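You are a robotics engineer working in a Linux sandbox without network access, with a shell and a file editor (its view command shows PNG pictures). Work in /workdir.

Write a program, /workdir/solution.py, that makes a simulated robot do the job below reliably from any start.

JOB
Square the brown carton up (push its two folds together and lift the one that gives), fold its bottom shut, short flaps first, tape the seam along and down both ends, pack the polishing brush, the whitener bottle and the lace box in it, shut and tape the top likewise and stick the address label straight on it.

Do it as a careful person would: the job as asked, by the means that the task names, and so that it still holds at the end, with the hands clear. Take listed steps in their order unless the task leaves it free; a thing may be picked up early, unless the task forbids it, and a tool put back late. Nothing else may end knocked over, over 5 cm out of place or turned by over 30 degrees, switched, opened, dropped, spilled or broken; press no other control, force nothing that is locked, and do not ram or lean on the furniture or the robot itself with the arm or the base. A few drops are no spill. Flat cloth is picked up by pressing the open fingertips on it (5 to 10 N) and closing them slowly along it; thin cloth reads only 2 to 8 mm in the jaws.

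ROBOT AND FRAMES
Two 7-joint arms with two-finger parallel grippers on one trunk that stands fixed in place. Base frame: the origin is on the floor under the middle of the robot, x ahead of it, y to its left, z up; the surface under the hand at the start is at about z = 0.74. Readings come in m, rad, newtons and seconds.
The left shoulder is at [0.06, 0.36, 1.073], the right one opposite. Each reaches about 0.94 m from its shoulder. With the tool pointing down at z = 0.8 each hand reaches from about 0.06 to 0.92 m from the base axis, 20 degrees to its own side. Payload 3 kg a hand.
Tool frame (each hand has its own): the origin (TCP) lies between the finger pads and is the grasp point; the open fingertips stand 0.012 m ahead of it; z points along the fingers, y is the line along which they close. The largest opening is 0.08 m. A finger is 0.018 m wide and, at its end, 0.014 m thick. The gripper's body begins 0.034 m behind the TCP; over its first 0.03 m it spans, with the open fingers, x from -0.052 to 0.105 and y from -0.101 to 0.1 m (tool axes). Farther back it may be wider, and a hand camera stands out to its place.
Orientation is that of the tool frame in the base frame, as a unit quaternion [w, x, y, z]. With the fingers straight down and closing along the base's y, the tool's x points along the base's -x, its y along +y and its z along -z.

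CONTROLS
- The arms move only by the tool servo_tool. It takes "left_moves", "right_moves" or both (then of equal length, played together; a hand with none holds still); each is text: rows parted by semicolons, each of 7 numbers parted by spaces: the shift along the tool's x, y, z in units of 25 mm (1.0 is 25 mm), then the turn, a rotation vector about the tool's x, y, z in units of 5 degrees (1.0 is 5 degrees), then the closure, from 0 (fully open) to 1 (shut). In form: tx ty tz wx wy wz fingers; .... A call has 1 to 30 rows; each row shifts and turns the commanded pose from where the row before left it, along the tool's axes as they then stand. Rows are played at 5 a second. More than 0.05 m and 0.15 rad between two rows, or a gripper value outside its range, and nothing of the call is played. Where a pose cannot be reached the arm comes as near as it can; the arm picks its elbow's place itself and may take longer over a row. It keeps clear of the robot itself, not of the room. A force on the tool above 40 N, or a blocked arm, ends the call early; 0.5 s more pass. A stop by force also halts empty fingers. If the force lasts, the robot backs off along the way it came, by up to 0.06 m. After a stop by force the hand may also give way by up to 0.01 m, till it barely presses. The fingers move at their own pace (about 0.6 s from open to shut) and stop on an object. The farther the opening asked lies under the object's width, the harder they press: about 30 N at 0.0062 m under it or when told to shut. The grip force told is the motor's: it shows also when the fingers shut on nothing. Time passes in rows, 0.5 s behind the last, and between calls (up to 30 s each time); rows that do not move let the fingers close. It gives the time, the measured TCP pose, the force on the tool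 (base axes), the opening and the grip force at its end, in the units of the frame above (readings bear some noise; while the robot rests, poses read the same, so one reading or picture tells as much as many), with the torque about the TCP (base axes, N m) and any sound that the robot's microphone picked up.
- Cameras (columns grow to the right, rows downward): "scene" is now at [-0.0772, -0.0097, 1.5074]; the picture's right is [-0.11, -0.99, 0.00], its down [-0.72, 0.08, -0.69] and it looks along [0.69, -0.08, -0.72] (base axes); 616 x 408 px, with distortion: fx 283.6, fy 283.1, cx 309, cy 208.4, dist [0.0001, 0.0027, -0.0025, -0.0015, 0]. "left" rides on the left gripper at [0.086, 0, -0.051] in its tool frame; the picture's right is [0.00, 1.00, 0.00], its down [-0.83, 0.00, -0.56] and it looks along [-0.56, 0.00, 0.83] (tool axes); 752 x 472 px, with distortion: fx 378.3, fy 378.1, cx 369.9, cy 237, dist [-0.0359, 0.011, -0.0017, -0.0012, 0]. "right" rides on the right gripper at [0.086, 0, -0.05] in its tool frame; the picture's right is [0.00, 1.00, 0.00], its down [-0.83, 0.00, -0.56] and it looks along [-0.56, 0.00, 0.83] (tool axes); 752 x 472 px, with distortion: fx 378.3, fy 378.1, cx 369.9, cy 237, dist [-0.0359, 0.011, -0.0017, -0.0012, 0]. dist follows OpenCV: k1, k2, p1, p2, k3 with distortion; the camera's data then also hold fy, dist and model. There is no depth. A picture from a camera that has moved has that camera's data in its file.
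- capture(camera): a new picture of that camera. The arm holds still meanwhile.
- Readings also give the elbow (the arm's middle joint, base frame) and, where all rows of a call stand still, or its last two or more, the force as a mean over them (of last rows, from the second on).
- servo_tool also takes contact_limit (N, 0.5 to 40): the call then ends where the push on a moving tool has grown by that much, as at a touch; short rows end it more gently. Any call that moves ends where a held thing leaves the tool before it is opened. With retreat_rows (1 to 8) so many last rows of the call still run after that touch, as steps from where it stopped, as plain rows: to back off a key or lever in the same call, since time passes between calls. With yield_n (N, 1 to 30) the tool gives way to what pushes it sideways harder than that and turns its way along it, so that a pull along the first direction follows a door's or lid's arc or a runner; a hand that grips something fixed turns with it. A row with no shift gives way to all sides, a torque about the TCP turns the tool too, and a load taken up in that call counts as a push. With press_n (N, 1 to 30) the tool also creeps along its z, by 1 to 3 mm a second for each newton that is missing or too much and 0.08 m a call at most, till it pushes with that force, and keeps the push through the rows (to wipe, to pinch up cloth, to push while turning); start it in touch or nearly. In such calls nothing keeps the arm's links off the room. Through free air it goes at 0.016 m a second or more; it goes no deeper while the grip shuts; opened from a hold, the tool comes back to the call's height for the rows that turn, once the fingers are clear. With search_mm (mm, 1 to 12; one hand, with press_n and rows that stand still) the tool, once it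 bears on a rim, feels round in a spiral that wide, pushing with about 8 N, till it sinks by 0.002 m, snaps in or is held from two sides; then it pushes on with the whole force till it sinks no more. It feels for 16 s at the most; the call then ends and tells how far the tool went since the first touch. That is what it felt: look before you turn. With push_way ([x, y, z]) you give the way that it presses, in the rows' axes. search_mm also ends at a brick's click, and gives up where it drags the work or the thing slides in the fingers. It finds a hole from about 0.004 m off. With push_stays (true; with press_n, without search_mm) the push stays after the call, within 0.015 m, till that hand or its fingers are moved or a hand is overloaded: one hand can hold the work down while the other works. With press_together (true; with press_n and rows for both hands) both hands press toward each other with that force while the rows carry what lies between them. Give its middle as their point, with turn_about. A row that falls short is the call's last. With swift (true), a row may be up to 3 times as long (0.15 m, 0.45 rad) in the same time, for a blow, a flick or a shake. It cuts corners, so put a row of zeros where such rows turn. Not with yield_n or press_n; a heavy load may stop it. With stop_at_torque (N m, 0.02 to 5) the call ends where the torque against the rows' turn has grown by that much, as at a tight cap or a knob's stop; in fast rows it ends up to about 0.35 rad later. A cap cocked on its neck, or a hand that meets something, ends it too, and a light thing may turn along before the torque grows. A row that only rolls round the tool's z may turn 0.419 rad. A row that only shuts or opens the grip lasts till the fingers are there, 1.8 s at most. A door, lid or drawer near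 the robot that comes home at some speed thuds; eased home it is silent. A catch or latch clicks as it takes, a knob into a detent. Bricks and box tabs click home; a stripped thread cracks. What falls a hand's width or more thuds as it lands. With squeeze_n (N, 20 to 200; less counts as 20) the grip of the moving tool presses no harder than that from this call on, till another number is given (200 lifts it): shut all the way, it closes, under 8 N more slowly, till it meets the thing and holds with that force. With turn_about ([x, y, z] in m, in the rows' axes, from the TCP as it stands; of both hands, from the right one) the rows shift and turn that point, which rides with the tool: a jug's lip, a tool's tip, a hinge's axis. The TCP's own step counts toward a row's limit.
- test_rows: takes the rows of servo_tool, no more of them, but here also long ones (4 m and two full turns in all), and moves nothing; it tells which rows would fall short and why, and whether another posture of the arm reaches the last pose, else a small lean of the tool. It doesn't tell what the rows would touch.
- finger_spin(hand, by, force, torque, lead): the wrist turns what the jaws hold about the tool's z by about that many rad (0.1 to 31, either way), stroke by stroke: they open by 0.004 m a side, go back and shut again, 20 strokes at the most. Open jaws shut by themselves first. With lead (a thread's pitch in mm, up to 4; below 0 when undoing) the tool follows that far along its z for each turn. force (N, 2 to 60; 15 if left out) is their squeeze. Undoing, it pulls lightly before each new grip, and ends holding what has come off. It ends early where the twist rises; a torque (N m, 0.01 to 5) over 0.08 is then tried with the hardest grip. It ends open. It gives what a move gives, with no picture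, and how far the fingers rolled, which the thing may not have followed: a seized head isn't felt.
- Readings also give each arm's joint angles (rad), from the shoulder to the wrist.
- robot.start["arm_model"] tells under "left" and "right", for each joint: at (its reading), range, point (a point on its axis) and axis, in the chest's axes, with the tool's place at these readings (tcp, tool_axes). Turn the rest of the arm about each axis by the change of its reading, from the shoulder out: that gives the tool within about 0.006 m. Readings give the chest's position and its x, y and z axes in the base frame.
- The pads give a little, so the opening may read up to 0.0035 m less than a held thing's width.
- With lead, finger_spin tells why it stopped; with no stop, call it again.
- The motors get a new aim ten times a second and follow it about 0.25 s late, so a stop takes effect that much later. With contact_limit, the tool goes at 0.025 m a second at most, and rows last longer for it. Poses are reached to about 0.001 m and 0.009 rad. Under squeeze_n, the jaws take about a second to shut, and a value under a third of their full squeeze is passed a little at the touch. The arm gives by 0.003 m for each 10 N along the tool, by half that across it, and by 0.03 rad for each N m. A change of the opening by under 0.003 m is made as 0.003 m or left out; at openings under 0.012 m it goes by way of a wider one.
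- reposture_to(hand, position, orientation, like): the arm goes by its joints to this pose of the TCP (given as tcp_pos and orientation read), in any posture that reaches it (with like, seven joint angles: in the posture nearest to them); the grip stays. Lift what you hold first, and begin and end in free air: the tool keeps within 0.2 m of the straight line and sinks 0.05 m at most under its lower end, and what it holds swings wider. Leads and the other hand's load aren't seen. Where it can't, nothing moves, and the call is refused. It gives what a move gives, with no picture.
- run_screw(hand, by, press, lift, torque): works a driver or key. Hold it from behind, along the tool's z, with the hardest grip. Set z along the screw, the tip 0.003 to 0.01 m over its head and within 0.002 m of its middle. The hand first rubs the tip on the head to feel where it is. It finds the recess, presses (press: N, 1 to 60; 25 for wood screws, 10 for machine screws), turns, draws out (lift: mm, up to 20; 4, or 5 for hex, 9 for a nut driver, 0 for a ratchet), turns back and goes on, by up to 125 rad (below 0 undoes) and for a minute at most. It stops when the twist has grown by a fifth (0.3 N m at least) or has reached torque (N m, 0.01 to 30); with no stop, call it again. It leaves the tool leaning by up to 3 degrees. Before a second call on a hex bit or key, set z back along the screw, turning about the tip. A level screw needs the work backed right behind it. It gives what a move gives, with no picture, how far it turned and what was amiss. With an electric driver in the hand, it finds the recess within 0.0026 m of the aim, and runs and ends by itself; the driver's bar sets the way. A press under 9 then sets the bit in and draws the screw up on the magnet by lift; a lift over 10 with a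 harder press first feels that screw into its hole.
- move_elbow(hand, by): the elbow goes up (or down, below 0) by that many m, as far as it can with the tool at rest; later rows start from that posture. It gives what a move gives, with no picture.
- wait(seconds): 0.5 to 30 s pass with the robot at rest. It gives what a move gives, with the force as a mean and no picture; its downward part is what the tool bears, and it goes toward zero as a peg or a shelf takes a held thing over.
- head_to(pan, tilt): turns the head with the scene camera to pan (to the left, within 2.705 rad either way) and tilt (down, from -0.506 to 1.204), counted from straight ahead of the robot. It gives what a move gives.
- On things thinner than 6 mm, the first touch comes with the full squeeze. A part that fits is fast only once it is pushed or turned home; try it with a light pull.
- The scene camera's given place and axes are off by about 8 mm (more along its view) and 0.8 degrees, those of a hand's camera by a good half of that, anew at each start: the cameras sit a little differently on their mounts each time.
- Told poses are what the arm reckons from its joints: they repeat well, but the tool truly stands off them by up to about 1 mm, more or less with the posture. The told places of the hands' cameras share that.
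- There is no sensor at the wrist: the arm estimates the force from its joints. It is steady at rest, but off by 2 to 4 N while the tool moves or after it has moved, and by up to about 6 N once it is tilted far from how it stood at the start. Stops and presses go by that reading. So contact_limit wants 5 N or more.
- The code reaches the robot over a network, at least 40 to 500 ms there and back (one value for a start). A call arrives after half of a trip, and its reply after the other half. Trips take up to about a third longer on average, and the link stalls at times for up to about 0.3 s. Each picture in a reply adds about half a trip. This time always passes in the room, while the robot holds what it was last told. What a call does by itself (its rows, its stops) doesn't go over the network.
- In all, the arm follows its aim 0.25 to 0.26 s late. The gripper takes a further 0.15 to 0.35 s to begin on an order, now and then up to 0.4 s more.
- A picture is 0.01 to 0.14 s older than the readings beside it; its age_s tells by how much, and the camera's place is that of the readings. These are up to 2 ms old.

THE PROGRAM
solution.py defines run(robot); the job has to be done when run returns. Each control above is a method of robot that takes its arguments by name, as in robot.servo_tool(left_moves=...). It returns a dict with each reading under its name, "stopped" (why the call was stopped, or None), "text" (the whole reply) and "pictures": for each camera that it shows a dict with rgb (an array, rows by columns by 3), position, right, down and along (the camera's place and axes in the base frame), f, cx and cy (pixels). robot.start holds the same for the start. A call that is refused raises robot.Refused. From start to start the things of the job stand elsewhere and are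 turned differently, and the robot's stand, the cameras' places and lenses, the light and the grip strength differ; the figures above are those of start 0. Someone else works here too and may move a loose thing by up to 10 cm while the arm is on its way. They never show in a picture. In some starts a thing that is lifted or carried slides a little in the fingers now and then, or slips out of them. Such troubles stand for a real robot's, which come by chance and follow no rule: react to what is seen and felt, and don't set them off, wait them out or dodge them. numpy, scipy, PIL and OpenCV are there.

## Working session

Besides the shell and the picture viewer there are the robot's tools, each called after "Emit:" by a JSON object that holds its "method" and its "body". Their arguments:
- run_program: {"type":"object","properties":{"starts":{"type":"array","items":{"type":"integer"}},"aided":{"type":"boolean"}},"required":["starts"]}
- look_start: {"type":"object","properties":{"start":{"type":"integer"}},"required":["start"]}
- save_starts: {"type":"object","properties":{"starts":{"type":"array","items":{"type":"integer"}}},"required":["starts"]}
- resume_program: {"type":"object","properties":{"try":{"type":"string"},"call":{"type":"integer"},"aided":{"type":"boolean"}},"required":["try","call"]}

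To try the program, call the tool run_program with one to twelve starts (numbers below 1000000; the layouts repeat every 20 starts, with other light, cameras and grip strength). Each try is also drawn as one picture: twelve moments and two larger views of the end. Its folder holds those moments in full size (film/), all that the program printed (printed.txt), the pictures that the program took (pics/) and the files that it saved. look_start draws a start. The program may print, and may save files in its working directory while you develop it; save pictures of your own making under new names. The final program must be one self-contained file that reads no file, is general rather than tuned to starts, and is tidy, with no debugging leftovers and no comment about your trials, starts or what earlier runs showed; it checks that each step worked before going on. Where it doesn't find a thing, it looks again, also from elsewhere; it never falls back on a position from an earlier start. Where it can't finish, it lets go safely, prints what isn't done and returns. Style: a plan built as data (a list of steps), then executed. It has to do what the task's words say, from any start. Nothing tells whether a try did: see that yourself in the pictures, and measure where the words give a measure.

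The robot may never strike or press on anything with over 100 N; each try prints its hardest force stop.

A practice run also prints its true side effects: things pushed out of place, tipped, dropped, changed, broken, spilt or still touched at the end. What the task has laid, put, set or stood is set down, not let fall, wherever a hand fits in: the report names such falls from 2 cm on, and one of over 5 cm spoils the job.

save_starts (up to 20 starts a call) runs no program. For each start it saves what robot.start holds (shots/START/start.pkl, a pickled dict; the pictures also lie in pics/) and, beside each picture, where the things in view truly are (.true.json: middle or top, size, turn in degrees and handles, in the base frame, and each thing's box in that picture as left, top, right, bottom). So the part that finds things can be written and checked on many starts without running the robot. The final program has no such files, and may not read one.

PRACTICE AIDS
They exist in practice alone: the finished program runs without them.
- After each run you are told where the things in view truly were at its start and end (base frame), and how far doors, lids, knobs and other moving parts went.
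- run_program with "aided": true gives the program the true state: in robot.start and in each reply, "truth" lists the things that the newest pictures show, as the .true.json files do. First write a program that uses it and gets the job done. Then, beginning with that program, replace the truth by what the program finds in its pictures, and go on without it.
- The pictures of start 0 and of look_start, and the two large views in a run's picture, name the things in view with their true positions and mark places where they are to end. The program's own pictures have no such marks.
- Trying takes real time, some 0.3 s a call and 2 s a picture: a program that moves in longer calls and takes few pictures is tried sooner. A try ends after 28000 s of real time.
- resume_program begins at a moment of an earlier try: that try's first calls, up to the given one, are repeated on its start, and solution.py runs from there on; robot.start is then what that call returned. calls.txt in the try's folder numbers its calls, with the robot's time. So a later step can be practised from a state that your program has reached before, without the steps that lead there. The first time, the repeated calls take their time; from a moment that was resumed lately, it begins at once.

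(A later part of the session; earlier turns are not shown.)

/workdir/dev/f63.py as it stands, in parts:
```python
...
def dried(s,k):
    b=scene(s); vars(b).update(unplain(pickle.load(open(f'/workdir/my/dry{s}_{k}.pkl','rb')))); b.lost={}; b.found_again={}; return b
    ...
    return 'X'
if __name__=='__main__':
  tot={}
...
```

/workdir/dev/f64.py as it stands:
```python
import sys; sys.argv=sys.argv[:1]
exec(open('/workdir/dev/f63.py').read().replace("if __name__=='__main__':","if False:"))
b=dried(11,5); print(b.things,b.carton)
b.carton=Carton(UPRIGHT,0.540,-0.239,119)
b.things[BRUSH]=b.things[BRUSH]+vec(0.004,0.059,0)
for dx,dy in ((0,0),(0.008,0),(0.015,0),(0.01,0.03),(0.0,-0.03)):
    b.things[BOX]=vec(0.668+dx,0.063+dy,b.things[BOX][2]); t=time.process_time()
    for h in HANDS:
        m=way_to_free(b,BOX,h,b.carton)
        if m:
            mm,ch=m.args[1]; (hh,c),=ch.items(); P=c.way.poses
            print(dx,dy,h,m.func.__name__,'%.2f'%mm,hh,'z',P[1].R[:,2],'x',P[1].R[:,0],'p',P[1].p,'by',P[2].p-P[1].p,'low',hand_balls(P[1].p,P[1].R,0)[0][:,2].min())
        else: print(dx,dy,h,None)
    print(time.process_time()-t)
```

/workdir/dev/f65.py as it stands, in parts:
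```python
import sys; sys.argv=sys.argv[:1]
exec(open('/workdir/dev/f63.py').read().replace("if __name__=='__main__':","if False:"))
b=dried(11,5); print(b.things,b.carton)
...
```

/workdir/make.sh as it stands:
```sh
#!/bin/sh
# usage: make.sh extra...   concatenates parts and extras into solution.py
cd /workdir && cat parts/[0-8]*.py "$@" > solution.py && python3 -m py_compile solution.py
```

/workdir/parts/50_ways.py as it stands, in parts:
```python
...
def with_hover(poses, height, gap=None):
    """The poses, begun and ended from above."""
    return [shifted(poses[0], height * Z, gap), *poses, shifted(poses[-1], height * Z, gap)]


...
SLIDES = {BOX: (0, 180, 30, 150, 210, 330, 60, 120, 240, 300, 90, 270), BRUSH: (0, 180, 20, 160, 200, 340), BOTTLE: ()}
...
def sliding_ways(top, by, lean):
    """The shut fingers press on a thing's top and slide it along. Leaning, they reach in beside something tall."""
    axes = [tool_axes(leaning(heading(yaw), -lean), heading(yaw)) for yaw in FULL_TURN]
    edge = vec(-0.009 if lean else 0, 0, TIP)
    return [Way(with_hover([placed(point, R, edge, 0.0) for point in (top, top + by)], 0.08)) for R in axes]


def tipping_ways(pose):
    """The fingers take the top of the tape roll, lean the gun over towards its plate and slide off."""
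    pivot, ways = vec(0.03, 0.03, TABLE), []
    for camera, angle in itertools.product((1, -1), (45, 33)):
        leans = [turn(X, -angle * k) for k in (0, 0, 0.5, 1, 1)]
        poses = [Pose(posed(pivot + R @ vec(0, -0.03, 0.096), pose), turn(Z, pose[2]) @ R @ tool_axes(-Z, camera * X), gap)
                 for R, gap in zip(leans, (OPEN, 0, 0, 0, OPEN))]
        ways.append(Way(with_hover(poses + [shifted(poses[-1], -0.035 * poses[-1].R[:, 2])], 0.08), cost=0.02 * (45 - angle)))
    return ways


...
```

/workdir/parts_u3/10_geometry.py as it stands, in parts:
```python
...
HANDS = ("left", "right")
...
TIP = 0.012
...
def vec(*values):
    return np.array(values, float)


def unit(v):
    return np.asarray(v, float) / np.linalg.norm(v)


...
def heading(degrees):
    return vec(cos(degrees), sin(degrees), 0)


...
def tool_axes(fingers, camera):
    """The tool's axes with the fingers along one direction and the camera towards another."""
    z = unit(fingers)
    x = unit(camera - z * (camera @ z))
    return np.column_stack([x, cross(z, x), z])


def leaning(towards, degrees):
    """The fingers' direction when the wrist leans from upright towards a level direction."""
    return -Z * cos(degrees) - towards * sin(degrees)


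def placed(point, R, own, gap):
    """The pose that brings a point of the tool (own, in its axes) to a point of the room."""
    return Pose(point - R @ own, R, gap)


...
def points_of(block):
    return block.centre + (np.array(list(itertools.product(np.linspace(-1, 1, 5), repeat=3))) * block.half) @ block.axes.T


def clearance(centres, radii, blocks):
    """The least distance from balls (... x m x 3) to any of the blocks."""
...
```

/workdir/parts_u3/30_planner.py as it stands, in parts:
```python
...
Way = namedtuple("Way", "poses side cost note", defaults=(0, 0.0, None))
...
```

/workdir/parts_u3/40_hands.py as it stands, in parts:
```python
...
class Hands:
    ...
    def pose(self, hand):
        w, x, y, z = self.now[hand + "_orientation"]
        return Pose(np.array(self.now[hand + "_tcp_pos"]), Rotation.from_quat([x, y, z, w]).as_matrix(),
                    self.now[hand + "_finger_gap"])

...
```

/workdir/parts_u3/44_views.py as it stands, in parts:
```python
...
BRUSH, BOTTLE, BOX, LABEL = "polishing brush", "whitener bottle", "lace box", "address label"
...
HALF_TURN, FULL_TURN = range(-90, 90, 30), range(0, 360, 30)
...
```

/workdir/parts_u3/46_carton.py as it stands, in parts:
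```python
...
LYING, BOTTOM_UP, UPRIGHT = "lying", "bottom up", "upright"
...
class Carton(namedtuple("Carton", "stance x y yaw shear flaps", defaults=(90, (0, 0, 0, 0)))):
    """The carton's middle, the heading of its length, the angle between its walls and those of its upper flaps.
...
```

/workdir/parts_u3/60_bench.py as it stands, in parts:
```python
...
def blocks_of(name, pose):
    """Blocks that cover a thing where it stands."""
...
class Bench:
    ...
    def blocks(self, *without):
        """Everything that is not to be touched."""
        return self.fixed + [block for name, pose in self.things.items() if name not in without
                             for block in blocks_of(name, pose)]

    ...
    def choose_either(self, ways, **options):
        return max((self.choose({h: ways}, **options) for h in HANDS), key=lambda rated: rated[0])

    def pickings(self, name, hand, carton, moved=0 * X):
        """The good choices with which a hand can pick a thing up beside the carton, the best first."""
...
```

View /workdir/runs/096_start191/film.png

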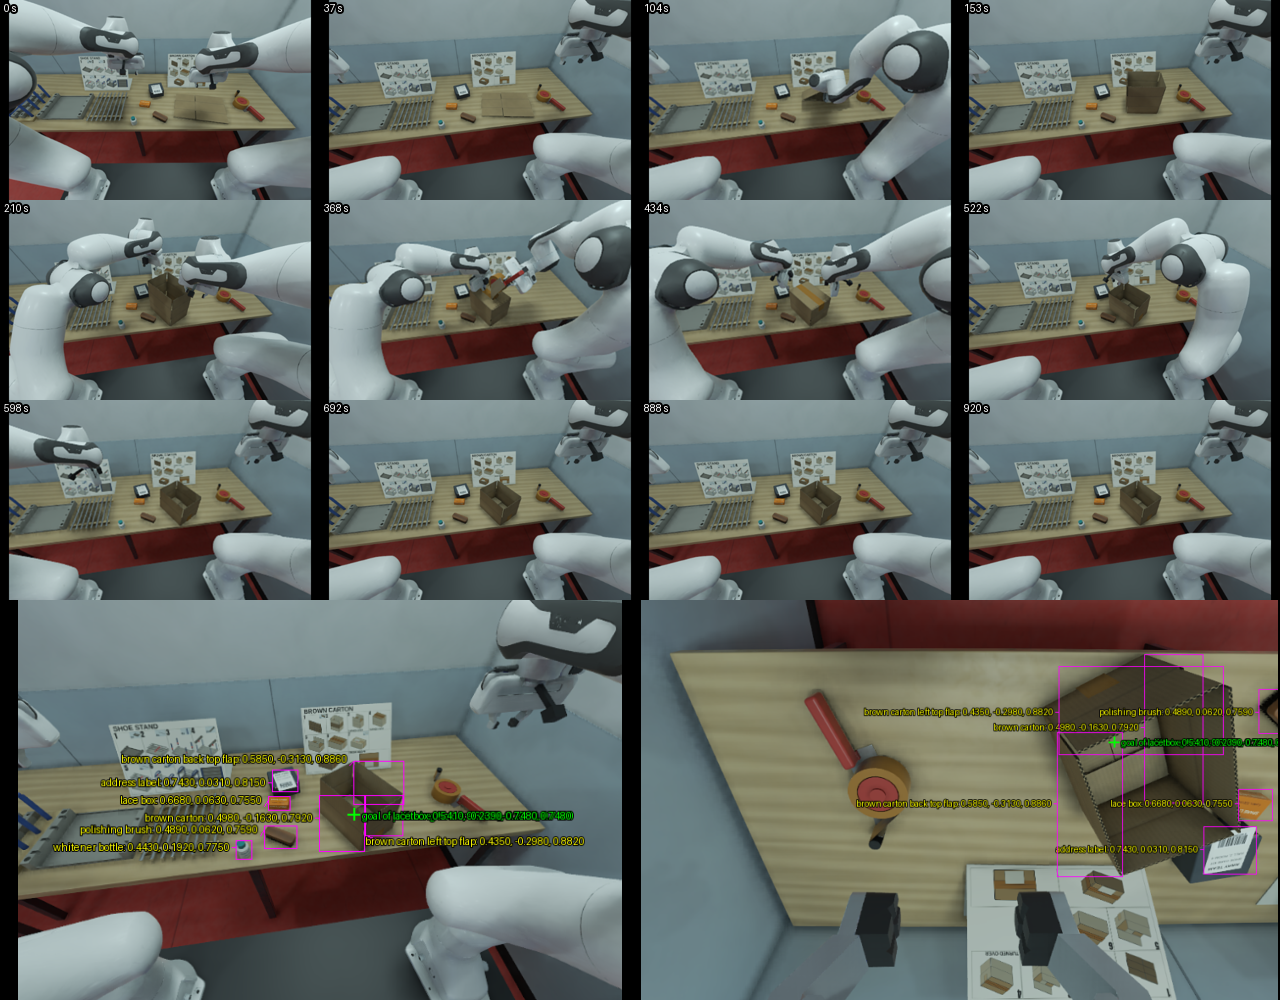

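```bash
cd /workdir; cat dev/lib.py | head -30; grep -n "def way_to_free" -A14 parts/76_pack.py; time python3 dev/f64.py; sed -n 1,200p parts/76_pack.py
```

```text
import pickle,json,glob,sys,time
exec(''.join(open(f).read() for f in sorted(glob.glob('/workdir/parts/[0-8]*.py'))))
np.set_printoptions(precision=3,suppress=True,linewidth=220)
_r=open('/workdir/dev/run.py').read()
exec(_r[_r.index('def cs('):_r.index('def save(')])
def truth(s):
    T={}
    for f in glob.glob(f'/workdir/shots/{s%20}/pics/*.true.json'):
        for t in json.load(open(f))['things']: T[t['name'].replace('red ','')]=t
    return T
def loadview(f,mounts=None):
    p,m,b=pickle.load(open(f,'rb')); p['rgb']=cv2.imdecode(p['rgb'],1)
    cam='scene' if p['rgb'].shape[1]<700 else ('left' if np.linalg.norm(b[0][8:8+40]-p['position'],axis=1).min()<0.03 else 'right')
    v=View(p,mounts[cam] if mounts else m,b); v.name=cam
    K=np.array([[p['f'],0,p['cx']],[0,p['fy'],p['cy']],[0,0,1]]); v.rgb=cv2.undistort(p['rgb'],K,np.array(p['dist']))
    return v
def state(run,k): return unplain(eval(open(glob.glob(f'/workdir/runs/{run}*/state%02d.txt'%k)[0]).read())['bench'])
def up(v,z): return cv2.resize(v.rgb,None,fx=z,fy=z,interpolation=cv2.INTER_CUBIC)
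def px(q,z): return ((q+.5)*z-.5).round().astype(np.int32)
def draw(v,im,c,z,col=(0,255,0)):
    for q in v.project(edge_pieces(v,c)[0](c)): cv2.line(im,tuple(px(q[0],z)),tuple(px(q[-1],z)),col)
def sheet(ims,cols):
    h=max(i.shape[0] for i in ims); w=max(i.shape[1] for i in ims); W=np.zeros((h*((len(ims)+cols-1)//cols),w*cols,3),np.uint8)
    for k,i in enumerate(ims): W[h*(k//cols):h*(k//cols)+i.shape[0],w*(k%cols):w*(k%cols)+i.shape[1]]=i
    cv2.imwrite('/workdir/my/m.png',W[...,::-1])
class Fake:
    def __init__(s,d): s.start=d
def scene(s):
    b=Bench(Fake(pickle.load(open(f'/workdir/shots/{s}/start.pkl','rb')))); vars(b).update(unplain(pickle.load(open('/workdir/my/scenes.pkl','rb'))[s])); return b
import re
3:def way_to_free(bench, name, hand, carton):
4-    """The move after which a hand can pick up a thing that is hemmed in, or None."""
5-    return way_aside(bench, name, carton, lambda by: all(bench.pickings(name, hand, carton, by - short * unit(by))
6-                                                         for short in (0, 0.014)))
7-
8-
9-def stowing_plan(bench, carton, name, each):
10-    """The merit and the choice of the hand that is best placed to put a thing in. Later things are likely to come free."""
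11-    plans, pose, block = [(0, None)], bench.things[name], carton.block()
12-    later = any(other in bench.things for other in GOODS[:GOODS.index(name)])
13-    for hand in HANDS:
14-        merit, choices = bench.choose({hand: stowing_ways(carton, name)}, each=each, close=[lowered(block, 0.008)])
15-        if merit and not bench.pickings(name, hand, carton):
16-            slid = pose + 0.06 * heading(bearing(carton.middle - pose))
17-            merit = min(merit, 0.91, bench.choose({hand: fetching_ways(slid, GRIPS[name])}, without=bench.things, each=6)[0])
{'lace box': array([  0.623,   0.13 , -99.83 ]), 'polishing brush': array([ 0.484,  0.005, 57.404]), 'whitener bottle': array([0.442, 0.195, 0.153]), 'address label': array([ 0.743,  0.033, 12.902]), 'tape gun': array([ 0.582, -0.681, 18.674])} Carton(stance='upright', x=0.5430000000000001, y=-0.16000000000000014, yaw=-140.0, shear=90, flaps=(0, 0, 0, 0))
0 0 left None
0 0 right None
0.850187891
0.008 0 left None
0.008 0 right None
0.8358445790000002
0.015 0 left None
0.015 0 right None
0.7309620290000001
0.01 0.03 left None
0.01 0.03 right None
1.5108180129999997
0.0 -0.03 left slide_aside 0.48 left z [ 0.497  0.287 -0.819] x [0.709 0.41  0.574] p [0.668 0.033 0.785] by [-0.038  0.103  0.   ] low 0.7817154042814715
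0.0 -0.03 right slide_aside 0.48 left z [ 0.497  0.287 -0.819] x [0.709 0.41  0.574] p [0.668 0.033 0.785] by [-0.038  0.103  0.   ] low 0.7817154042814715
0.8564324220000001


def way_to_free(bench, name, hand, carton):
    """The move after which a hand can pick up a thing that is hemmed in, or None."""
    return way_aside(bench, name, carton, lambda by: all(bench.pickings(name, hand, carton, by - short * unit(by))
                                                         for short in (0, 0.014)))


def stowing_plan(bench, carton, name, each):
    """The merit and the choice of the hand that is best placed to put a thing in. Later things are likely to come free."""
    plans, pose, block = [(0, None)], bench.things[name], carton.block()
    later = any(other in bench.things for other in GOODS[:GOODS.index(name)])
    for hand in HANDS:
        merit, choices = bench.choose({hand: stowing_ways(carton, name)}, each=each, close=[lowered(block, 0.008)])
        if merit and not bench.pickings(name, hand, carton):
            slid = pose + 0.06 * heading(bearing(carton.middle - pose))
            merit = min(merit, 0.91, bench.choose({hand: fetching_ways(slid, GRIPS[name])}, without=bench.things, each=6)[0])
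            merit = merit if merit and (later or way_to_free(bench, name, hand, carton)) else 0
        plans.append((merit, choices))
    return max(plans, key=lambda plan: plan[0])


def packing_merit(bench, carton, to_beat, each):
    merit = max(shutting_merit(bench, carton, to_beat, each), 0.9 * MAKESHIFT)
    for name in GOODS:
        if merit > to_beat and name in bench.things:
            merit = min(merit, stowing_plan(bench, carton, name, each // 2)[0])
    return merit


def pack(name, bench):
    hands = bench.hands
    if name not in bench.things:
        return
    choices = stowing_plan(bench, bench.carton, name, THOROUGH)[1]
    if not choices:
        raise Trouble(f"no hand can bring the {name} into the carton")
    hand, = choices
    for _ in range(3):
        move = not bench.pickings(name, hand, bench.carton) and way_to_free(bench, name, hand, bench.carton)
        if move:
            move()
    take(bench, hand, name, bench.pickings(name, hand, bench.carton), GENTLE)
    tracks = bench.begin((1, choices))
    hands.play(tracks, 1, 5, step=0.008, swing=0.05)
    hands.play(tracks, 5, -3, step=0.003, swing=0.03, contact_limit=12)
    hands.play(tracks, -3, -2, step=0.0015, hold=1, contact_limit=8)
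    if hands.gap(hand) < 0.02 or hands.pose(hand).p[2] > tracks[hand][-3].p[2] + 0.012:
        raise Trouble(f"the {name} did not reach the carton's floor")
    hands.grip({hand: tracks[hand][-1].gap}, squeeze_n=FIRM)
    del bench.held[hand]
    hands.load[hand] = NO_LOAD
    hands.play(tracks, -2, step=0.012)
    bench.locate()
real	0m5.610s
user	0m5.450s
sys	0m0.050s
```

```bash
cd /workdir; cat > dev/f66.py <<'EOF'
import sys; sys.argv=sys.argv[:1]
exec(open('/workdir/dev/f63.py').read().replace("if __name__=='__main__':","if False:"))
b=dried(11,5)
b.carton=Carton(UPRIGHT,0.540,-0.239,119)
b.things[BRUSH]=b.things[BRUSH]+vec(0.004,0.059,0)
b.things[BOX]=vec(0.668,0.063,b.things[BOX][2])
block,=blocks_of(BOX,b.things[BOX]); pose=b.things[BOX]
print(b.blocks(BOX))
others=b.blocks(BOX)+[b.carton.block()]
needed=min(0.008,clearance(points_of(block),0.0,others)-0.001); print(needed)
for far in (0.06,0.08,0.11,0.14):
  for way in SLIDES[BOX]:
    by=far*heading(pose[2]+way)
    cl=[clearance(points_of(block)+k*by,0.0,others) for k in (0.3,0.6,1)]
    if min(cl)<=needed: continue
    pk=[len(b.pickings(BOX,h,b.carton,by-s*unit(by))) for h in HANDS for s in (0,0.014)]
    r=b.choose_either(sliding_ways(block.centre+block.half*Z,by,35),bulk=[b.carton.block()],without=[BOX])
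    print(far,way,by.round(3),np.round(cl,3),pk,'%.2f'%r[0],flush=True)
EOF
time python3 dev/f66.py; grep -n "def pickings" -A22 parts/60_bench.py; grep -n "def blocks" -A12 parts/60_bench.py; grep -n "^GRIPS" -B22 -A8 parts/50_ways.py
```

```text
[Block(centre=array([1.588, 0.   , 1.25 ]), axes=array([[1., 0., 0.],
       [0., 1., 0.],
       [0., 0., 1.]]), half=array([0.5 , 2.  , 1.25])), Block(centre=array([ 0.5 , -1.48,  1.25]), axes=array([[1., 0., 0.],
       [0., 1., 0.],
       [0., 0., 1.]]), half=array([2.  , 0.5 , 1.25])), Block(centre=array([-0.572, -1.01 ,  1.25 ]), axes=array([[1., 0., 0.],
       [0., 1., 0.],
       [0., 0., 1.]]), half=array([0.5 , 0.5 , 1.25])), Block(centre=array([0.94 , 0.497, 0.858]), axes=array([[ 0.945, -0.009,  0.326],
       [ 0.008,  1.   ,  0.003],
       [-0.326,  0.   ,  0.946]]), half=array([0.08 , 0.215, 0.16 ])), Block(centre=array([ 0.97 , -0.278,  0.858]), axes=array([[ 0.945,  0.017,  0.326],
       [-0.016,  1.   , -0.006],
       [-0.326,  0.   ,  0.946]]), half=array([0.08 , 0.215, 0.16 ])), Block(centre=array([0.608, 0.697, 0.755]), axes=array([[1., 0., 0.],
       [0., 1., 0.],
       [0., 0., 1.]]), half=array([0.2  , 0.4  , 0.015])), Block(centre=array([0.488, 0.064, 0.759]), axes=array([[ 0.539, -0.842,  0.   ],
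       [ 0.842,  0.539,  0.   ],
       [ 0.   ,  0.   ,  1.   ]]), half=array([0.06 , 0.021, 0.019])), Block(centre=array([0.442, 0.195, 0.775]), axes=array([[ 1.   , -0.003,  0.   ],
       [ 0.003,  1.   ,  0.   ],
       [ 0.   ,  0.   ,  1.   ]]), half=array([0.02 , 0.02 , 0.035])), Block(centre=array([0.757, 0.037, 0.778]), axes=array([[ 0.975, -0.223,  0.   ],
       [ 0.223,  0.975,  0.   ],
       [ 0.   ,  0.   ,  1.   ]]), half=array([0.071, 0.06 , 0.038])), Block(centre=array([ 0.613, -0.659,  0.769]), axes=array([[ 0.947, -0.32 ,  0.   ],
       [ 0.32 ,  0.947,  0.   ],
       [ 0.   ,  0.   ,  1.   ]]), half=array([0.052, 0.03 , 0.029])), Block(centre=array([ 0.613, -0.659,  0.769]), axes=array([[ 0.196, -0.981,  0.   ],
       [ 0.981,  0.196,  0.   ],
       [ 0.   ,  0.   ,  1.   ]]), half=array([0.052, 0.03 , 0.029])), Block(centre=array([ 0.613, -0.659,  0.769]), axes=array([[-0.751, -0.66 ,  0.   ],
       [ 0.66 , -0.751,  0.   ],
       [ 0.   ,  0.   ,  1.   ]]), half=array([0.052, 0.03 , 0.029])), Block(centre=array([ 0.504, -0.725,  0.764]), axes=array([[ 0.947, -0.32 ,  0.   ],
       [ 0.32 ,  0.947,  0.   ],
       [ 0.   ,  0.   ,  1.   ]]), half=array([0.068, 0.018, 0.024])), Block(centre=array([ 0.701, -0.673,  0.769]), axes=array([[ 0.981,  0.196,  0.   ],
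       [-0.196,  0.981,  0.   ],
       [ 0.   ,  0.   ,  1.   ]]), half=array([0.045, 0.02 , 0.029]))]
-0.013552340165542257
0.06 180 [0.01  0.059 0.   ] [-0.011 -0.01  -0.007] [0, 0, 0, 0] 0.00
0.06 210 [-0.021  0.056  0.   ] [-0.006  0.     0.011] [0, 0, 0, 0] 0.00
0.06 330 [-0.038 -0.046  0.   ] [-0.006 -0.     0.019] [0, 0, 0, 0] 0.00
0.06 240 [-0.046  0.038  0.   ] [-0.002  0.011  0.032] [0, 0, 0, 0] 0.00
0.06 300 [-0.056 -0.021  0.   ] [-0.003  0.013  0.032] [0, 0, 0, 0] 0.00
0.06 270 [-0.059  0.01   0.   ] [0.003 0.016 0.04 ] [0, 0, 0, 0] 0.00
0.08 0 [-0.014 -0.079  0.   ] [-0.011 -0.01   0.002] [0, 0, 0, 0] 0.00
0.08 210 [-0.028  0.075  0.   ] [-0.001  0.005  0.022] [11, 7, 6, 1] 0.00
0.08 330 [-0.051 -0.061  0.   ] [-0.002  0.009  0.035] [0, 0, 0, 0] 0.00
0.08 240 [-0.061  0.051  0.   ] [0.002 0.022 0.041] [4, 0, 0, 0] 0.00
0.08 300 [-0.075 -0.028  0.   ] [0.003 0.021 0.044] [0, 0, 0, 0] 0.00
0.08 270 [-0.079  0.014  0.   ] [0.005 0.028 0.031] [0, 0, 0, 0] 0.00
0.11 180 [0.019 0.108 0.   ] [-0.013 -0.002  0.039] [7, 7, 0, 0] 0.00
0.11 210 [-0.038  0.103  0.   ] [-0.     0.013  0.05 ] [10, 10, 7, 7] 0.00
0.11 330 [-0.07  -0.084  0.   ] [-0.003  0.024  0.03 ] [0, 0, 0, 0] 0.00
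0.11 240 [-0.084  0.07   0.   ] [0.008 0.037 0.016] [10, 11, 8, 7] 0.00
0.11 300 [-0.103 -0.038  0.   ] [0.012 0.037 0.025] [5, 7, 0, 1] 0.00
0.11 270 [-0.108  0.019  0.   ] [0.013 0.045 0.004] [0, 0, 0, 0] 0.00
0.14 0 [-0.024 -0.138  0.   ] [-0.013  0.003  0.025] [0, 0, 0, 0] 0.00
0.14 180 [0.024 0.138 0.   ] [-0.012  0.015  0.05 ] [12, 6, 0, 0] 0.00
0.14 210 [-0.048  0.131  0.   ] [0.001 0.025 0.056] [9, 10, 6, 6] 0.00
0.14 330 [-0.09  -0.108  0.   ] [0.004 0.038 0.004] [0, 4, 0, 2] 0.00
0.14 240 [-0.108  0.09   0.   ] [0.016 0.038 0.005] [0, 11, 0, 7] 0.00
0.14 300 [-0.131 -0.048  0.   ] [0.016 0.041 0.007] [0, 0, 0, 0] 0.00
170:    def pickings(self, name, hand, carton, moved=0 * X):
171-        """The good choices with which a hand can pick a thing up beside the carton, the best first."""
172-        key = (name, hand, repr(self.things), repr(moved))
173-        if key not in self.rated:
174-            ways = fetching_ways(self.things[name] + moved, GRIPS[name])
175-            choices = self.planner.rate(hand, ways, self.blocks(name), each=THOROUGH)
176-            self.rated[key] = varied([choice for choice in choices if choice.merit > 0.4], 40)
177-        block = carton.block()
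178-        return [choice for choice in self.rated[key] if clearance(*choice.balls, [block]).min() > 0.008]
179-
180-    def take_up(self, rated, busy=None):
181-        """Brings the hands to the beginnings of their chosen ways. Gives the ways' poses."""
182-        if not rated[1]:
183-            raise Trouble("the arms cannot reach there")
184-        self.hands.take_up(rated[1], self.everything(), busy)
185-        return {h: choice.way.poses for h, choice in rated[1].items()}
186-
187-    def begin(self, rated):
188-        """Takes up the chosen ways, sets the fingers and looks once more."""
189-        tracks = self.take_up(rated)
190-        self.hands.play(tracks, 0, 1, hold=2)
191-        self.recheck()
192-        return tracks
4:def blocks_of(name, pose):
5-    """Blocks that cover a thing where it stands."""
6-    def block(x, y, yaw, length, width, height):
7-        return upright_block(posed(vec(x, y, 0), pose), pose[2] + yaw, length, width, TABLE, TABLE + height)
8-
9-    if name == GUN:
10-        return ([block(0.036, 0.011, yaw, 0.104, 0.06, 0.058) for yaw in (0, 60, 120)]
11-                + [block(-0.088, -0.017, 0, 0.135, 0.035, 0.048), block(0.115, -0.03, -30, 0.09, 0.04, 0.058)])
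12-    if name == LEAFLET:
13-        axes = turn(Z, pose[2]) @ turn(Y, 19)
14-        return [Block(posed(TABLE * Z, pose) + axes @ vec(0.074, 0, 0.15), axes, vec(0.08, 0.215, 0.16))]
15-    return [block(*{BOX: (0, 0, 0, 0.085, 0.048, 0.03), BRUSH: (0, 0, 0, 0.12, 0.042, 0.038),
16-                    BOTTLE: (0, 0, 0, 0.04, 0.04, 0.071), FALLEN: (0, 0, 0, 0.071, 0.042, 0.042),
--
54:    def blocks(self, *without):
55-        """Everything that is not to be touched."""
56-        return self.fixed + [block for name, pose in self.things.items() if name not in without
57-                             for block in blocks_of(name, pose)]
58-
59-    def everything(self):
60-        return self.blocks() + ([self.carton.block()] if self.carton else [])
61-
62-    # looking
63-
64-    def view(self, camera="scene"):
65-        return View(self.robot.capture(camera=camera)["pictures"][camera], self.mounts[camera], self.hands.all_balls())
66-
87-    return ways
88-
89-
90-def caging_ways(path, hand):
91-    """The open fingers straddle a corner of a carton whose flaps are folded, and go along with it through a path."""
92-    ways = []
93-    for (end, side), (lean, camera) in itertools.product(itertools.product((1, -1), repeat=2), ((0, 1), (20, 1), (0, -1))):
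94-        poses = []
95-        for carton, off in ((path[0], 0.016), *((carton, -0.002) for carton in path), (path[-1], 0.016)):
96-            out = unit(end * carton.along + side * carton.across)
97-            point = carton.at(end * (LENGTH / 2 + CARD), side * (WIDTH / 2 + CARD), -0.02) + (off - 0.035) * out
98-            poses.append(placed(point, tool_axes(leaning(out, lean), camera * out), vec(-0.009 * camera, 0, TIP), 0.07))
99-        poses[-1] = poses[-1]._replace(gap=OPEN)
100-        if camera > 0 or path[0].shut:
101-            ways.append(Way(with_hover(poses, 0.08), (end + 2 * side) * (1 if hand == "left" else -1)))
102-    return ways
103-
104-
105-# ---------------------------------------------------------------- ways to pick things up
106-
107-Grip = namedtuple("Grip", "point axes width")
108-ROLLER, ROLLER_RADIUS = vec(0.142, -0.0495, TABLE + 0.03), 0.012
109:GRIPS = {
110-    BOX: [Grip(vec(0.006 * camera, 0, TABLE + 0.021), tool_axes(-Z, camera * X), 0.048) for camera in (1, -1)],
111-    BRUSH: [Grip(vec(-0.014 * camera, 0, TABLE + 0.029), tool_axes(-Z, camera * X), 0.042) for camera in (1, -1)],
112-    BOTTLE: [Grip((TABLE + 0.068) * Z, tool_axes(leaning(heading(a), 20), heading(a)), 0.028) for a in range(0, 360, 30)],
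113-    FALLEN: [Grip(FALLEN_CAP + x * X, tool_axes(leaning(X, lean), camera * X), width)
114-             for x, lean, camera, width in ((0.002, 42, -1, 0.028), (0.002, 18, 1, 0.028),
115-                                            (-0.034, 0, 1, 0.04), (-0.034, 0, -1, 0.04))],
116-    GUN: [Grip(vec(x, -0.017, ROLLER[2]), tool_axes(leaning(-X, tilt), camera * X), 0.022)
117-          for x, tilt, camera in ((-0.034, 25, 1), (-0.032, 14, -1))],
real	0m2.165s
user	0m2.087s
sys	0m0.104s
```

```bash
cd /workdir; python3 - <<'EOF'
import re
f='parts/50_ways.py'; s=open(f).read()
old=s[s.index("    axes = [tool_axes(leaning(heading(yaw), -lean)"):s.index("def tipping_ways")]
new='''    axes = [tool_axes(leaning(heading(yaw), -lean), heading(yaw)) for yaw in FULL_TURN]
    return [Way(with_hover([placed(point, R, TIP * Z, 0.0) for point in (top, top + by)], 0.08)) for R in axes]


'''
open(f,'w').write(s.replace(old,new))
EOF
python3 dev/f64.py; cat mk.py; cat dev/run.py; ls dev | tr '\n' ' '; cat parts/80_plan.py
```

```text
{'lace box': array([  0.623,   0.13 , -99.83 ]), 'polishing brush': array([ 0.484,  0.005, 57.404]), 'whitener bottle': array([0.442, 0.195, 0.153]), 'address label': array([ 0.743,  0.033, 12.902]), 'tape gun': array([ 0.582, -0.681, 18.674])} Carton(stance='upright', x=0.5430000000000001, y=-0.16000000000000014, yaw=-140.0, shear=90, flaps=(0, 0, 0, 0))
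0 0 left slide_aside 0.51 right z [ 0.574  0.    -0.819] x [0.819 0.    0.574] p [0.661 0.063 0.78 ] by [-0.028  0.075  0.   ] low 0.776553216354312
0 0 right slide_aside 0.50 right z [ 0.574  0.    -0.819] x [0.819 0.    0.574] p [0.661 0.063 0.78 ] by [-0.028  0.075  0.   ] low 0.776553216354312
0.8794539090000001
0.008 0 left None
0.008 0 right None
0.864400812
0.015 0 left None
0.015 0 right None
0.8336587509999998
0.01 0.03 left slide_aside 0.86 left z [-0.    -0.574 -0.819] x [-0.    -0.819  0.574] p [0.678 0.1   0.78 ] by [-0.021  0.056  0.   ] low 0.776553216354312
0.01 0.03 right slide_aside 0.86 left z [-0.    -0.574 -0.819] x [-0.    -0.819  0.574] p [0.678 0.1   0.78 ] by [-0.028  0.075  0.   ] low 0.776553216354312
1.6039878329999997
0.0 -0.03 left slide_aside 1.12 left z [ 0.497  0.287 -0.819] x [0.709 0.41  0.574] p [0.662 0.03  0.78 ] by [-0.038  0.103  0.   ] low 0.776553216354312
0.0 -0.03 right slide_aside 1.16 left z [ 0.497  0.287 -0.819] x [0.709 0.41  0.574] p [0.662 0.03  0.78 ] by [-0.038  0.103  0.   ] low 0.776553216354312
0.8847333500000003
#!/usr/bin/env python3
# mk.py [from RUN] FIRST LAST [retry] [extra.py] : development solution.py
import sys,glob,re,py_compile,os
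os.chdir('/workdir'); a=sys.argv[1:]; state='None'
if a[0]=='from':
    run=glob.glob('runs/%s*'%a[1])[0]; a=a[2:]
    state=open(glob.glob(run+'/**/state%02d.txt'%int(a[0]),recursive=True)[0]).read(); t=eval(state)['t']
    L=[l for l in open(run+'/calls.txt') if re.search(r'(?<![\d.])%s(?!\d)'%re.escape('%.1f'%t),l[:40])]
    print(run,t,[l[:60] for l in L])
src=''.join(open(f).read() for f in sorted(glob.glob('parts/[0-8]*.py')))+open('dev/run.py').read()
src+='\nFIRST,LAST,RETRY=%s,%s,%s\nSTATE=%s\n'%(a[0],a[1],'retry' in a,state)
for x in a[2:]:
    if x.endswith('.py'): src+=open(x).read()
open('solution.py','w').write(src); py_compile.compile('solution.py',doraise=True)


# ---- development harness
import pickle,base64,time,traceback,json
np.set_printoptions(precision=3,suppress=True,linewidth=200)
class Proxy:
    def __init__(s,r): s.r=r; s.start=r.start; s.Refused=r.Refused; s.T={}; s.q={}; s.log=open('log.txt','w'); s.ql=open('joints.txt','w'); s.t=r.start.get('time_s',0)
    def __getattr__(s,n):
        f=getattr(s.r,n)
        def g(**k):
            try: o=f(**k)
            except s.Refused as e: print('REFUSED',n,{a:np.round(b,3) if isinstance(b,list) else b for a,b in k.items()},'from',s.q.get(k.get('hand')),e,file=s.log,flush=True); raise
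            s.q={h:o.get(h+'_joint angles',s.q.get(h)) for h in HANDS}
            if 'like' in k and np.abs(np.array(k['like'])-s.q[k['hand']]).max()>0.05: print('OTHER POSTURE',np.round(k['like'],2),s.q[k['hand']],file=s.log)
            s.t=o.get('time_s',s.t)
            if n!='capture': print(n,s.t,s.q,file=s.ql,flush=True)
            if o.get('truth'): s.T={t['name']:t for t in o['truth']}
            extra=[l for l in o['text'].split('\n') if l and not l.startswith(("left","right","chest","head","time_s","truth","stops so far"))]
            print('%.1f'%s.t,n,{a:(b.count(';')+1 if isinstance(b,str) and 'moves' in a else b) for a,b in k.items() if a not in('position','orientation','like')},*('%s p%s F%s g%.1f/%.0f'%(h[0],o.get(h+'_tcp_pos'),o.get(h+'_contact_force'),1000*o.get(h+'_finger_gap',0),o.get(h+'_grasp_force',0)) for h in HANDS if n!='capture'),'T%s'%o.get('right_torque') if n=='servo_tool' else '',str(extra)[:300] if n!='capture' else brief(s.T)+''.join(' GUN %s %s'%(t['centre'],t.get('tilt')) for t in o.get('truth',[]) if t['name']=='red tape gun' and t['centre'][2]>0.9),file=s.log,flush=True)
            return o
        return g
def brief(T):
    c=T.get("brown carton",{})
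    return '%s %s/%s '%(c.get('centre'),c.get('yaw'),c.get('tilt'))+" ".join("".join(w[0] for w in n.split()[2:]).upper()+"=%.0f"%t["now"] for n,t in T.items() if ("flap" in n and abs(t["now"])>2) or "left wall" in n)
def goods(T): return ' '.join('%s %s/%s/%s'%(n.split()[-1],t.get('centre'),t.get('yaw'),t.get('tilt',0)) for n,t in T.items() if n.split()[-1] in('box','brush','bottle','gun'))
def cs(c): return c and '%s %.4f %.4f yaw %.1f sh %.1f fl %s'%(c.stance,c.x,c.y,c.yaw,c.shear,np.round(c.flaps))
def plain(v):
    if isinstance(v,tuple) and hasattr(v,'_fields'): return ('NT',type(v).__name__,[plain(x) for x in v])
    if isinstance(v,np.ndarray): return ('A',v.tolist())
    if isinstance(v,dict): return {k:plain(x) for k,x in v.items()}
    if isinstance(v,list): return [plain(x) for x in v]
    if isinstance(v,tuple): return ('T',[plain(x) for x in v])
    if isinstance(v,np.generic): return v.item()
    return v
def unplain(v):
    if isinstance(v,tuple): return globals()[v[1]](*map(unplain,v[2])) if v[0]=='NT' else np.array(v[1]) if v[0]=='A' else tuple(map(unplain,v[1]))
    if isinstance(v,dict): return {k:unplain(x) for k,x in v.items()}
    if isinstance(v,list): return [unplain(x) for x in v]
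    return v
def save(b,k):
    st={a:v for a,v in vars(b).items() if a not in('robot','hands','planner','rated','found_again')}
    open('state%02d.txt'%k,'w').write(repr(dict(t=b.robot.t,bench=plain(st),aim=plain(b.hands.aim),load=plain(b.hands.load),model=b.robot.start['arm_model'])))
def restore(robot,S):
    robot.start['arm_model']=S['model']
    if 'left_tcp_pos' not in robot.start or 'chest position' not in robot.start: robot.start.update(robot.wait(seconds=0.5))
    b=Bench(robot); vars(b).update(unplain(S["bench"])); b.hands.aim=unplain(S['aim'])
    b.hands.load={h:(np.array(l[0]).reshape(-1,3),np.array(l[1])) for h,l in unplain(S['load']).items()}
    return b
_View=View.__init__
def _view(self,picture,mount,balls,n=[0]):
    _View(self,picture,mount,balls); n[0]+=1
    pickle.dump(({k:(cv2.imencode('.png',v)[1] if k=='rgb' else v) for k,v in picture.items()},mount.copy(),balls),open('view%03d.pkl'%n[0],'wb'))
View.__init__=_view
def name_of(act): return act.__name__ if hasattr(act,'__name__') else act.func.__name__
def run(robot):
    robot=Proxy(robot)
    b=restore(robot,STATE) if STATE else Bench(robot)
    def logged(k,act):
        def g(b):
            t0,c0=time.time(),time.process_time()
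            print('##',k,name_of(act),file=robot.log,flush=True)
            try: act(b)
            except Exception as e:
                msg=('FAILED',k,name_of(act),'t=%.0f'%robot.t,repr(e)[:200],[f'{f.name}:{f.lineno}' for f in traceback.extract_tb(e.__traceback__)][1:6])
                print(*msg); print(*msg,file=robot.log,flush=True); robot.capture(camera='scene'); raise
            finally: print('#=',k,name_of(act),'t=%.0f real %.0f cpu %.0f'%(robot.t,time.time()-t0,time.process_time()-c0),cs(b.carton),'|',brief(robot.T),goods(robot.T) if name_of(act)=='pack' else '',file=robot.log,flush=True)
        return g
    for k,(text,acts) in list(enumerate(PLAN))[FIRST:LAST]:
        acts=[logged(k,a) for a in acts]
        try: ok=carry_out(b,text,acts) if RETRY else ([a(b) for a in acts],True)[1]
        except Exception as e: ok=False; print(repr(e)[:200],[f'{f.name}:{f.lineno}' for f in traceback.extract_tb(e.__traceback__)][-3:])
        if not ok: print('GAVE UP at',k,text); return
        save(b,k+1)
    print('ALL DONE',cs(b.carton),'|',brief(robot.T))
aid.py base0.py base1.py bg.sh c1.py crops.py ctx.py draw3.py dry.py e46.py e47.py e50.py e57.py e62.py e63.py ends.py err.py exp.py exp021.py exp_far.py f1.py f10.py f11.py f12.py f13.py f14.py f15.py f16.py f17.py f2.py f20.py f21.py f22.py f23.py f24.py f25.py f26.py f27.py f28.py f29.py f3.py f30.py f31.py f32.py f33.py f34.py f35.py f36.py f37.py f38.py f4.py f40.py f41.py f42.py f43.py f44.py f45.py f46.py f47.py f48.py f49.py f5.py f50.py f51.py f52.py f53.py f54.py f55.py f56.py f57.py f58.py f59.py f6.py f60.py f61.py f62.py f63.py f64.py f65.py f66.py f7.py f8.py f9.py kin.py last.sh lg.py lib.py look.py mont.py old_ways.py ortho.py p1.py p2.py p3.py p4.py p5.py p6.py p7.py par.sh pic.py run.py scenes.py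 sub.py t1.py t2.py t3.py t4.py t5.py t6.py t7.py t_kin.py tapes.py top.py trace.py x.py x40.py x41.py x42.py x50.py x_cap.py z.py zoom.py 

# ---------------------------------------------------------------- the plan

ROOMY, WORKABLE, TRIES = 0.8, 0.2, 10

PLAN = [
    ("find the things", [survey]),
    ("square the carton up", [slide_clear, open_carton, stand_up, true_up]),
    ("fold the bottom shut", [partial(need, GUN), partial(make_room, shutting_merit, ROOMY), fold_short_flaps, fold_long_flaps]),
    ("tape the bottom", [partial(need, GUN), partial(make_room, shutting_merit, WORKABLE), tape_seam]),
    ("turn the carton over", [partial(make_room, turning_merit, ROOMY), turn_over]),
    ("pack the lace box", [partial(need, BOX), partial(make_room, packing_merit, ROOMY), partial(pack, BOX)]),
    ("pack the polishing brush", [partial(need, BRUSH), partial(make_room, packing_merit, WORKABLE), partial(pack, BRUSH)]),
    ("pack the whitener bottle", [partial(need, BOTTLE), partial(make_room, packing_merit, WORKABLE), partial(pack, BOTTLE)]),
    ("fold the top shut", [partial(make_room, shutting_merit, WORKABLE), fold_short_flaps, fold_long_flaps]),
    ("tape the top", [partial(need, GUN), partial(make_room, shutting_merit, WORKABLE), tape_seam]),
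    ("lay the label on", [partial(need, LABEL), partial(make_room, labelling_merit, 2 * WORKABLE), peel_label, lay_label]),
    ("press the label down", [press_label]),
    ("put the tape gun back", [partial(need, GUN), return_gun]),
]


def let_go(bench):
    """After a mishap: draws the hands back, sets down what they hold and looks at everything anew."""
    hands = bench.hands
    stopped_at = {hand: hands.pose(hand).p for hand in HANDS}
    hands.back_out(bench.held)
    hands.wait(1)
    bench.rated = {}
    for hand, (name, _, pose) in list(bench.held.items()):
        if hands.gap(hand) < (0.0001 if name == LABEL else 0.01):
            print(f"The {name} has slipped out of the {hand} hand.")
            del bench.held[hand]
            bench.lost[name], hands.load[hand] = stopped_at[hand], NO_LOAD
            if name == GUN:
                bench.homes.setdefault(name, pose)
        elif name != LABEL:
            put_back(bench, hand)
    if bench.carton:
        bench.locate()
        for name in list(bench.lost):
            find_again(bench, name)
    for name, set_right in 3 * [(FALLEN, stand_bottle_up), (ON_EDGE, lay_gun_flat), (GUN, tow_gun)]:
        if name in bench.things:
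            set_right(bench)


def carry_out(bench, text, acts):
    """Does one step of the plan, letting go and beginning it again after a mishap. Tells whether it is done."""
    bench.planner.shunned = {h: [] for h in HANDS}
    for attempt in range(TRIES + 1):
        try:
            if attempt:
                let_go(bench)
            if attempt < TRIES:
                for act in acts:
                    bench.hands.trail = []
                    act(bench)
                return True
        except (Trouble, bench.robot.Refused) as trouble:
            print(f"Trouble while trying to {text}: {trouble}")
    return False


def run(robot):
    bench = Bench(robot)
    for done, (text, acts) in enumerate(PLAN):
        if not carry_out(bench, text, acts):
            print("Not done: " + "; ".join(text for text, _ in PLAN[done:]))
            return
    print("The carton is packed, taped and labelled.")
```

```bash
cd /workdir; ./make.sh; cp solution.py builds/u4.py; python3 -m pyflakes solution.py 2>&1 | head; diff builds/u3.py builds/u4.py
```

```text
python3.13: No module named pyflakes
1266,1269c1266,1269
< def sliding_ways(top, by):
<     """The shut fingers press on a thing's top and slide it along."""
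<     return [Way(with_hover([placed(point, tool_axes(-Z, heading(yaw)), TIP * Z, 0.0) for point in (top, top + by)], 0.08))
<             for yaw in FULL_TURN]
---
> def sliding_ways(top, by, lean):
>     """The shut fingers press on a thing's top and slide it along. Leaning, they reach in beside something tall."""
>     axes = [tool_axes(leaning(heading(yaw), -lean), heading(yaw)) for yaw in FULL_TURN]
>     return [Way(with_hover([placed(point, R, TIP * Z, 0.0) for point in (top, top + by)], 0.08)) for R in axes]
1858,1861c1858,1862
<     for by in shifts(SLIDES[name], (0.3, 0.6, 1)):
<         rated = bench.choose_either(sliding_ways(block.centre + block.half * Z, by), bulk=bulk, without=[name])
<         if rated[0] > 0.3:
<             return partial(slide_aside, bench, rated)
---
>     for lean in (0, 35):
>         for by in shifts(SLIDES[name], (0.3, 0.6, 1)):
>             rated = bench.choose_either(sliding_ways(block.centre + block.half * Z, by, lean), bulk=bulk, without=[name])
>             if rated[0] > 0.3:
>                 return partial(slide_aside, bench, rated)
2195a2197
>     """A flap that stands edge-on to the camera looks much like a folded one, so one in doubt is creased just once more."""
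2209c2211
<     if min(bench.locate().flaps[1::2]) < 60:
---
>     if min(bench.locate().flaps[1::2]) < 60 and max(carton.flaps[1::2]) < 60:
2275c2277
<         return bench.choose(for_both(caging_ways, path), each=each)
---
>         return bench.choose(for_both(caging_ways, path), each=each) if min(carton.flaps[::2]) > FOLDED else (0, None)
```

Emit:
{"method": "run_program", "body": {"starts": [191,192], "aided": true}}

```text
start 191: the program ran to its end; ended at 1079 s after 510 calls; force stops 0; side effects: none; picture: runs/097_start191/film.png
truly, at the start (base frame, m): brown carton middle [0.608, -0.239, 0.742], turned -100.0 degrees; polishing brush middle [0.485, 0.003, 0.759], turned 57.0 degrees; brown carton inside top [0.565, -0.232, 0.828], turned -100.0 degrees; whitener bottle middle [0.443, 0.192, 0.775], turned -44.0 degrees; lace box middle [0.624, 0.127, 0.755], turned -100.0 degrees; address label middle [0.743, 0.031, 0.815], turned -77.0 degrees; brown carton front bottom flap middle [0.516, -0.223, 0.742], turned to 0.0 degrees (shut 90.0, open 0.0); brown carton left bottom flap middle [0.526, -0.189, 0.749], turned to 0.0 degrees (shut 90.0, open 0.0); brown carton back bottom flap middle [0.488, -0.391, 0.752], turned to 0.0 degrees (shut 90.0, open 0.0); brown carton left wall middle [0.614, -0.204, 0.749], turned to 2.0 degrees (shut 90.0, open 0.0); brown carton back wall middle [0.58, -0.406, 0.752], turned to 178.0 degrees (shut 90.0, open 0.0); steel rod middle [0.605, 0.302, 0.762], turned 0.0 degrees; steel rod middle [0.605, 0.336, 0.762], turned 0.0 degrees; brown carton left top flap middle [0.703, -0.219, 0.749], turned to 0.0 degrees (shut 90.0, open 0.0); brown carton front top flap middle [0.701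, -0.254, 0.742], turned to 0.0 degrees (shut 90.0, open 0.0); steel rod middle [0.605, 0.37, 0.762], turned 0.0 degrees
truly, at the end (base frame, m): brown carton middle [0.499, -0.125, 0.792], turned 29.0 degrees; address label middle [0.526, -0.159, 0.845], turned 119.0 degrees
truly, parts that move: brown carton front bottom flap turns from 90 (shut) to 0 (open) degrees: 0 at the start, 0 to 90.4 on the way, 90 at the end; brown carton left bottom flap turns from 90 (shut) to 0 (open) degrees: 0 at the start, -0.3 to 155.7 on the way, 89.7 at the end; brown carton back bottom flap turns from 90 (shut) to 0 (open) degrees: 0 at the start, -8 to 90.4 on the way, 90.3 at the end; brown carton left wall turns from 90 (shut) to 0 (open) degrees: 2 at the start, 2 to 134.6 on the way, 88 at the end; brown carton back wall turns from 90 (shut) to 0 (open) degrees: 178 at the start, 45.4 to 178 on the way, 92 at the end; brown carton left top flap turns from 90 (shut) to 0 (open) degrees: 0 at the start, -1.4 to 155.8 on the way, 94.3 at the end; brown carton front top flap turns from 90 (shut) to 0 (open) degrees: 0 at the start, -0.8 to 90.4 on the way, 90.4 at the end; brown carton back top flap turns from 90 (shut) to 0 (open) degrees: 0 at the start, -1.5 to 90.4 on the way, 90.2 at the end
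The carton is packed, taped and labelled.

start 192: the program ran to its end; ended at 1257 s after 530 calls; force stops 0; side effects: none; picture: runs/097_start192/film.png
truly, at the start (base frame, m): brown carton middle [0.393, -0.167, 0.742], turned -100.0 degrees; polishing brush middle [0.328, 0.044, 0.759], turned -21.0 degrees; brown carton inside top [0.349, -0.159, 0.828], turned -100.0 degrees; whitener bottle middle [0.373, 0.263, 0.775], turned 172.0 degrees; lace box middle [0.471, 0.04, 0.755], turned 126.0 degrees; address label middle [0.513, 0.191, 0.815], turned -96.0 degrees; label feeder middle [0.539, 0.188, 0.777], turned -96.0 degrees; brown carton front top flap middle [0.485, -0.182, 0.742], turned to 0.0 degrees (shut 90.0, open 0.0); brown carton left top flap middle [0.487, -0.147, 0.749], turned to 0.0 degrees (shut 90.0, open 0.0); leaflet middle [0.759, -0.167, 0.873], turned -107.0 degrees; brown carton back top flap middle [0.457, -0.35, 0.752], turned to 0.0 degrees (shut 90.0, open 0.0); brown carton left wall middle [0.398, -0.132, 0.749], turned to 2.0 degrees (shut 90.0, open 0.0); brown carton back wall middle [0.364, -0.334, 0.752], turned to 178.0 degrees (shut 90.0, open 0.0); steel rod middle [0.455, 0.402, 0.762], turned 0.0 degrees; brown carton left bottom flap middle [0.31, -0.117, 0.749], turned to 0.0 degrees (shut 90.0, open 0.0); brown carton front bottom flap middle [0.3, -0.151, 0.742], turned to 0.0 degrees (shut 90.0, open 0.0)
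truly, at the end (base frame, m): brown carton middle [0.365, -0.162, 0.792], turned 60.0 degrees; address label middle [0.407, -0.18, 0.845], turned 150.0 degrees
truly, parts that move: brown carton front top flap turns from 90 (shut) to 0 (open) degrees: 0 at the start, -1.2 to 90.5 on the way, 90.5 at the end; brown carton left top flap turns from 90 (shut) to 0 (open) degrees: 0 at the start, -1.3 to 157.4 on the way, 95.5 at the end; brown carton back top flap turns from 90 (shut) to 0 (open) degrees: 0 at the start, -1.4 to 90.6 on the way, 90.5 at the end; brown carton left wall turns from 90 (shut) to 0 (open) degrees: 2 at the start, 2 to 134.7 on the way, 89 at the end; brown carton back wall turns from 90 (shut) to 0 (open) degrees: 178 at the start, 45.3 to 178 on the way, 91 at the end; brown carton left bottom flap turns from 90 (shut) to 0 (open) degrees: 0 at the start, -0.2 to 154.7 on the way, 89.7 at the end; brown carton front bottom flap turns from 90 (shut) to 0 (open) degrees: 0 at the start, 0 to 90.5 on the way, 90.2 at the end; brown carton right top flap turns from 90 (shut) to 0 (open) degrees: -0 at the start, -0 to 152.8 on the way, 94.5 at the end
Trouble while trying to lay the label on: the arms cannot reach there
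Trouble while trying to lay the label on: the arms cannot reach there
The carton is packed, taped and labelled.
```

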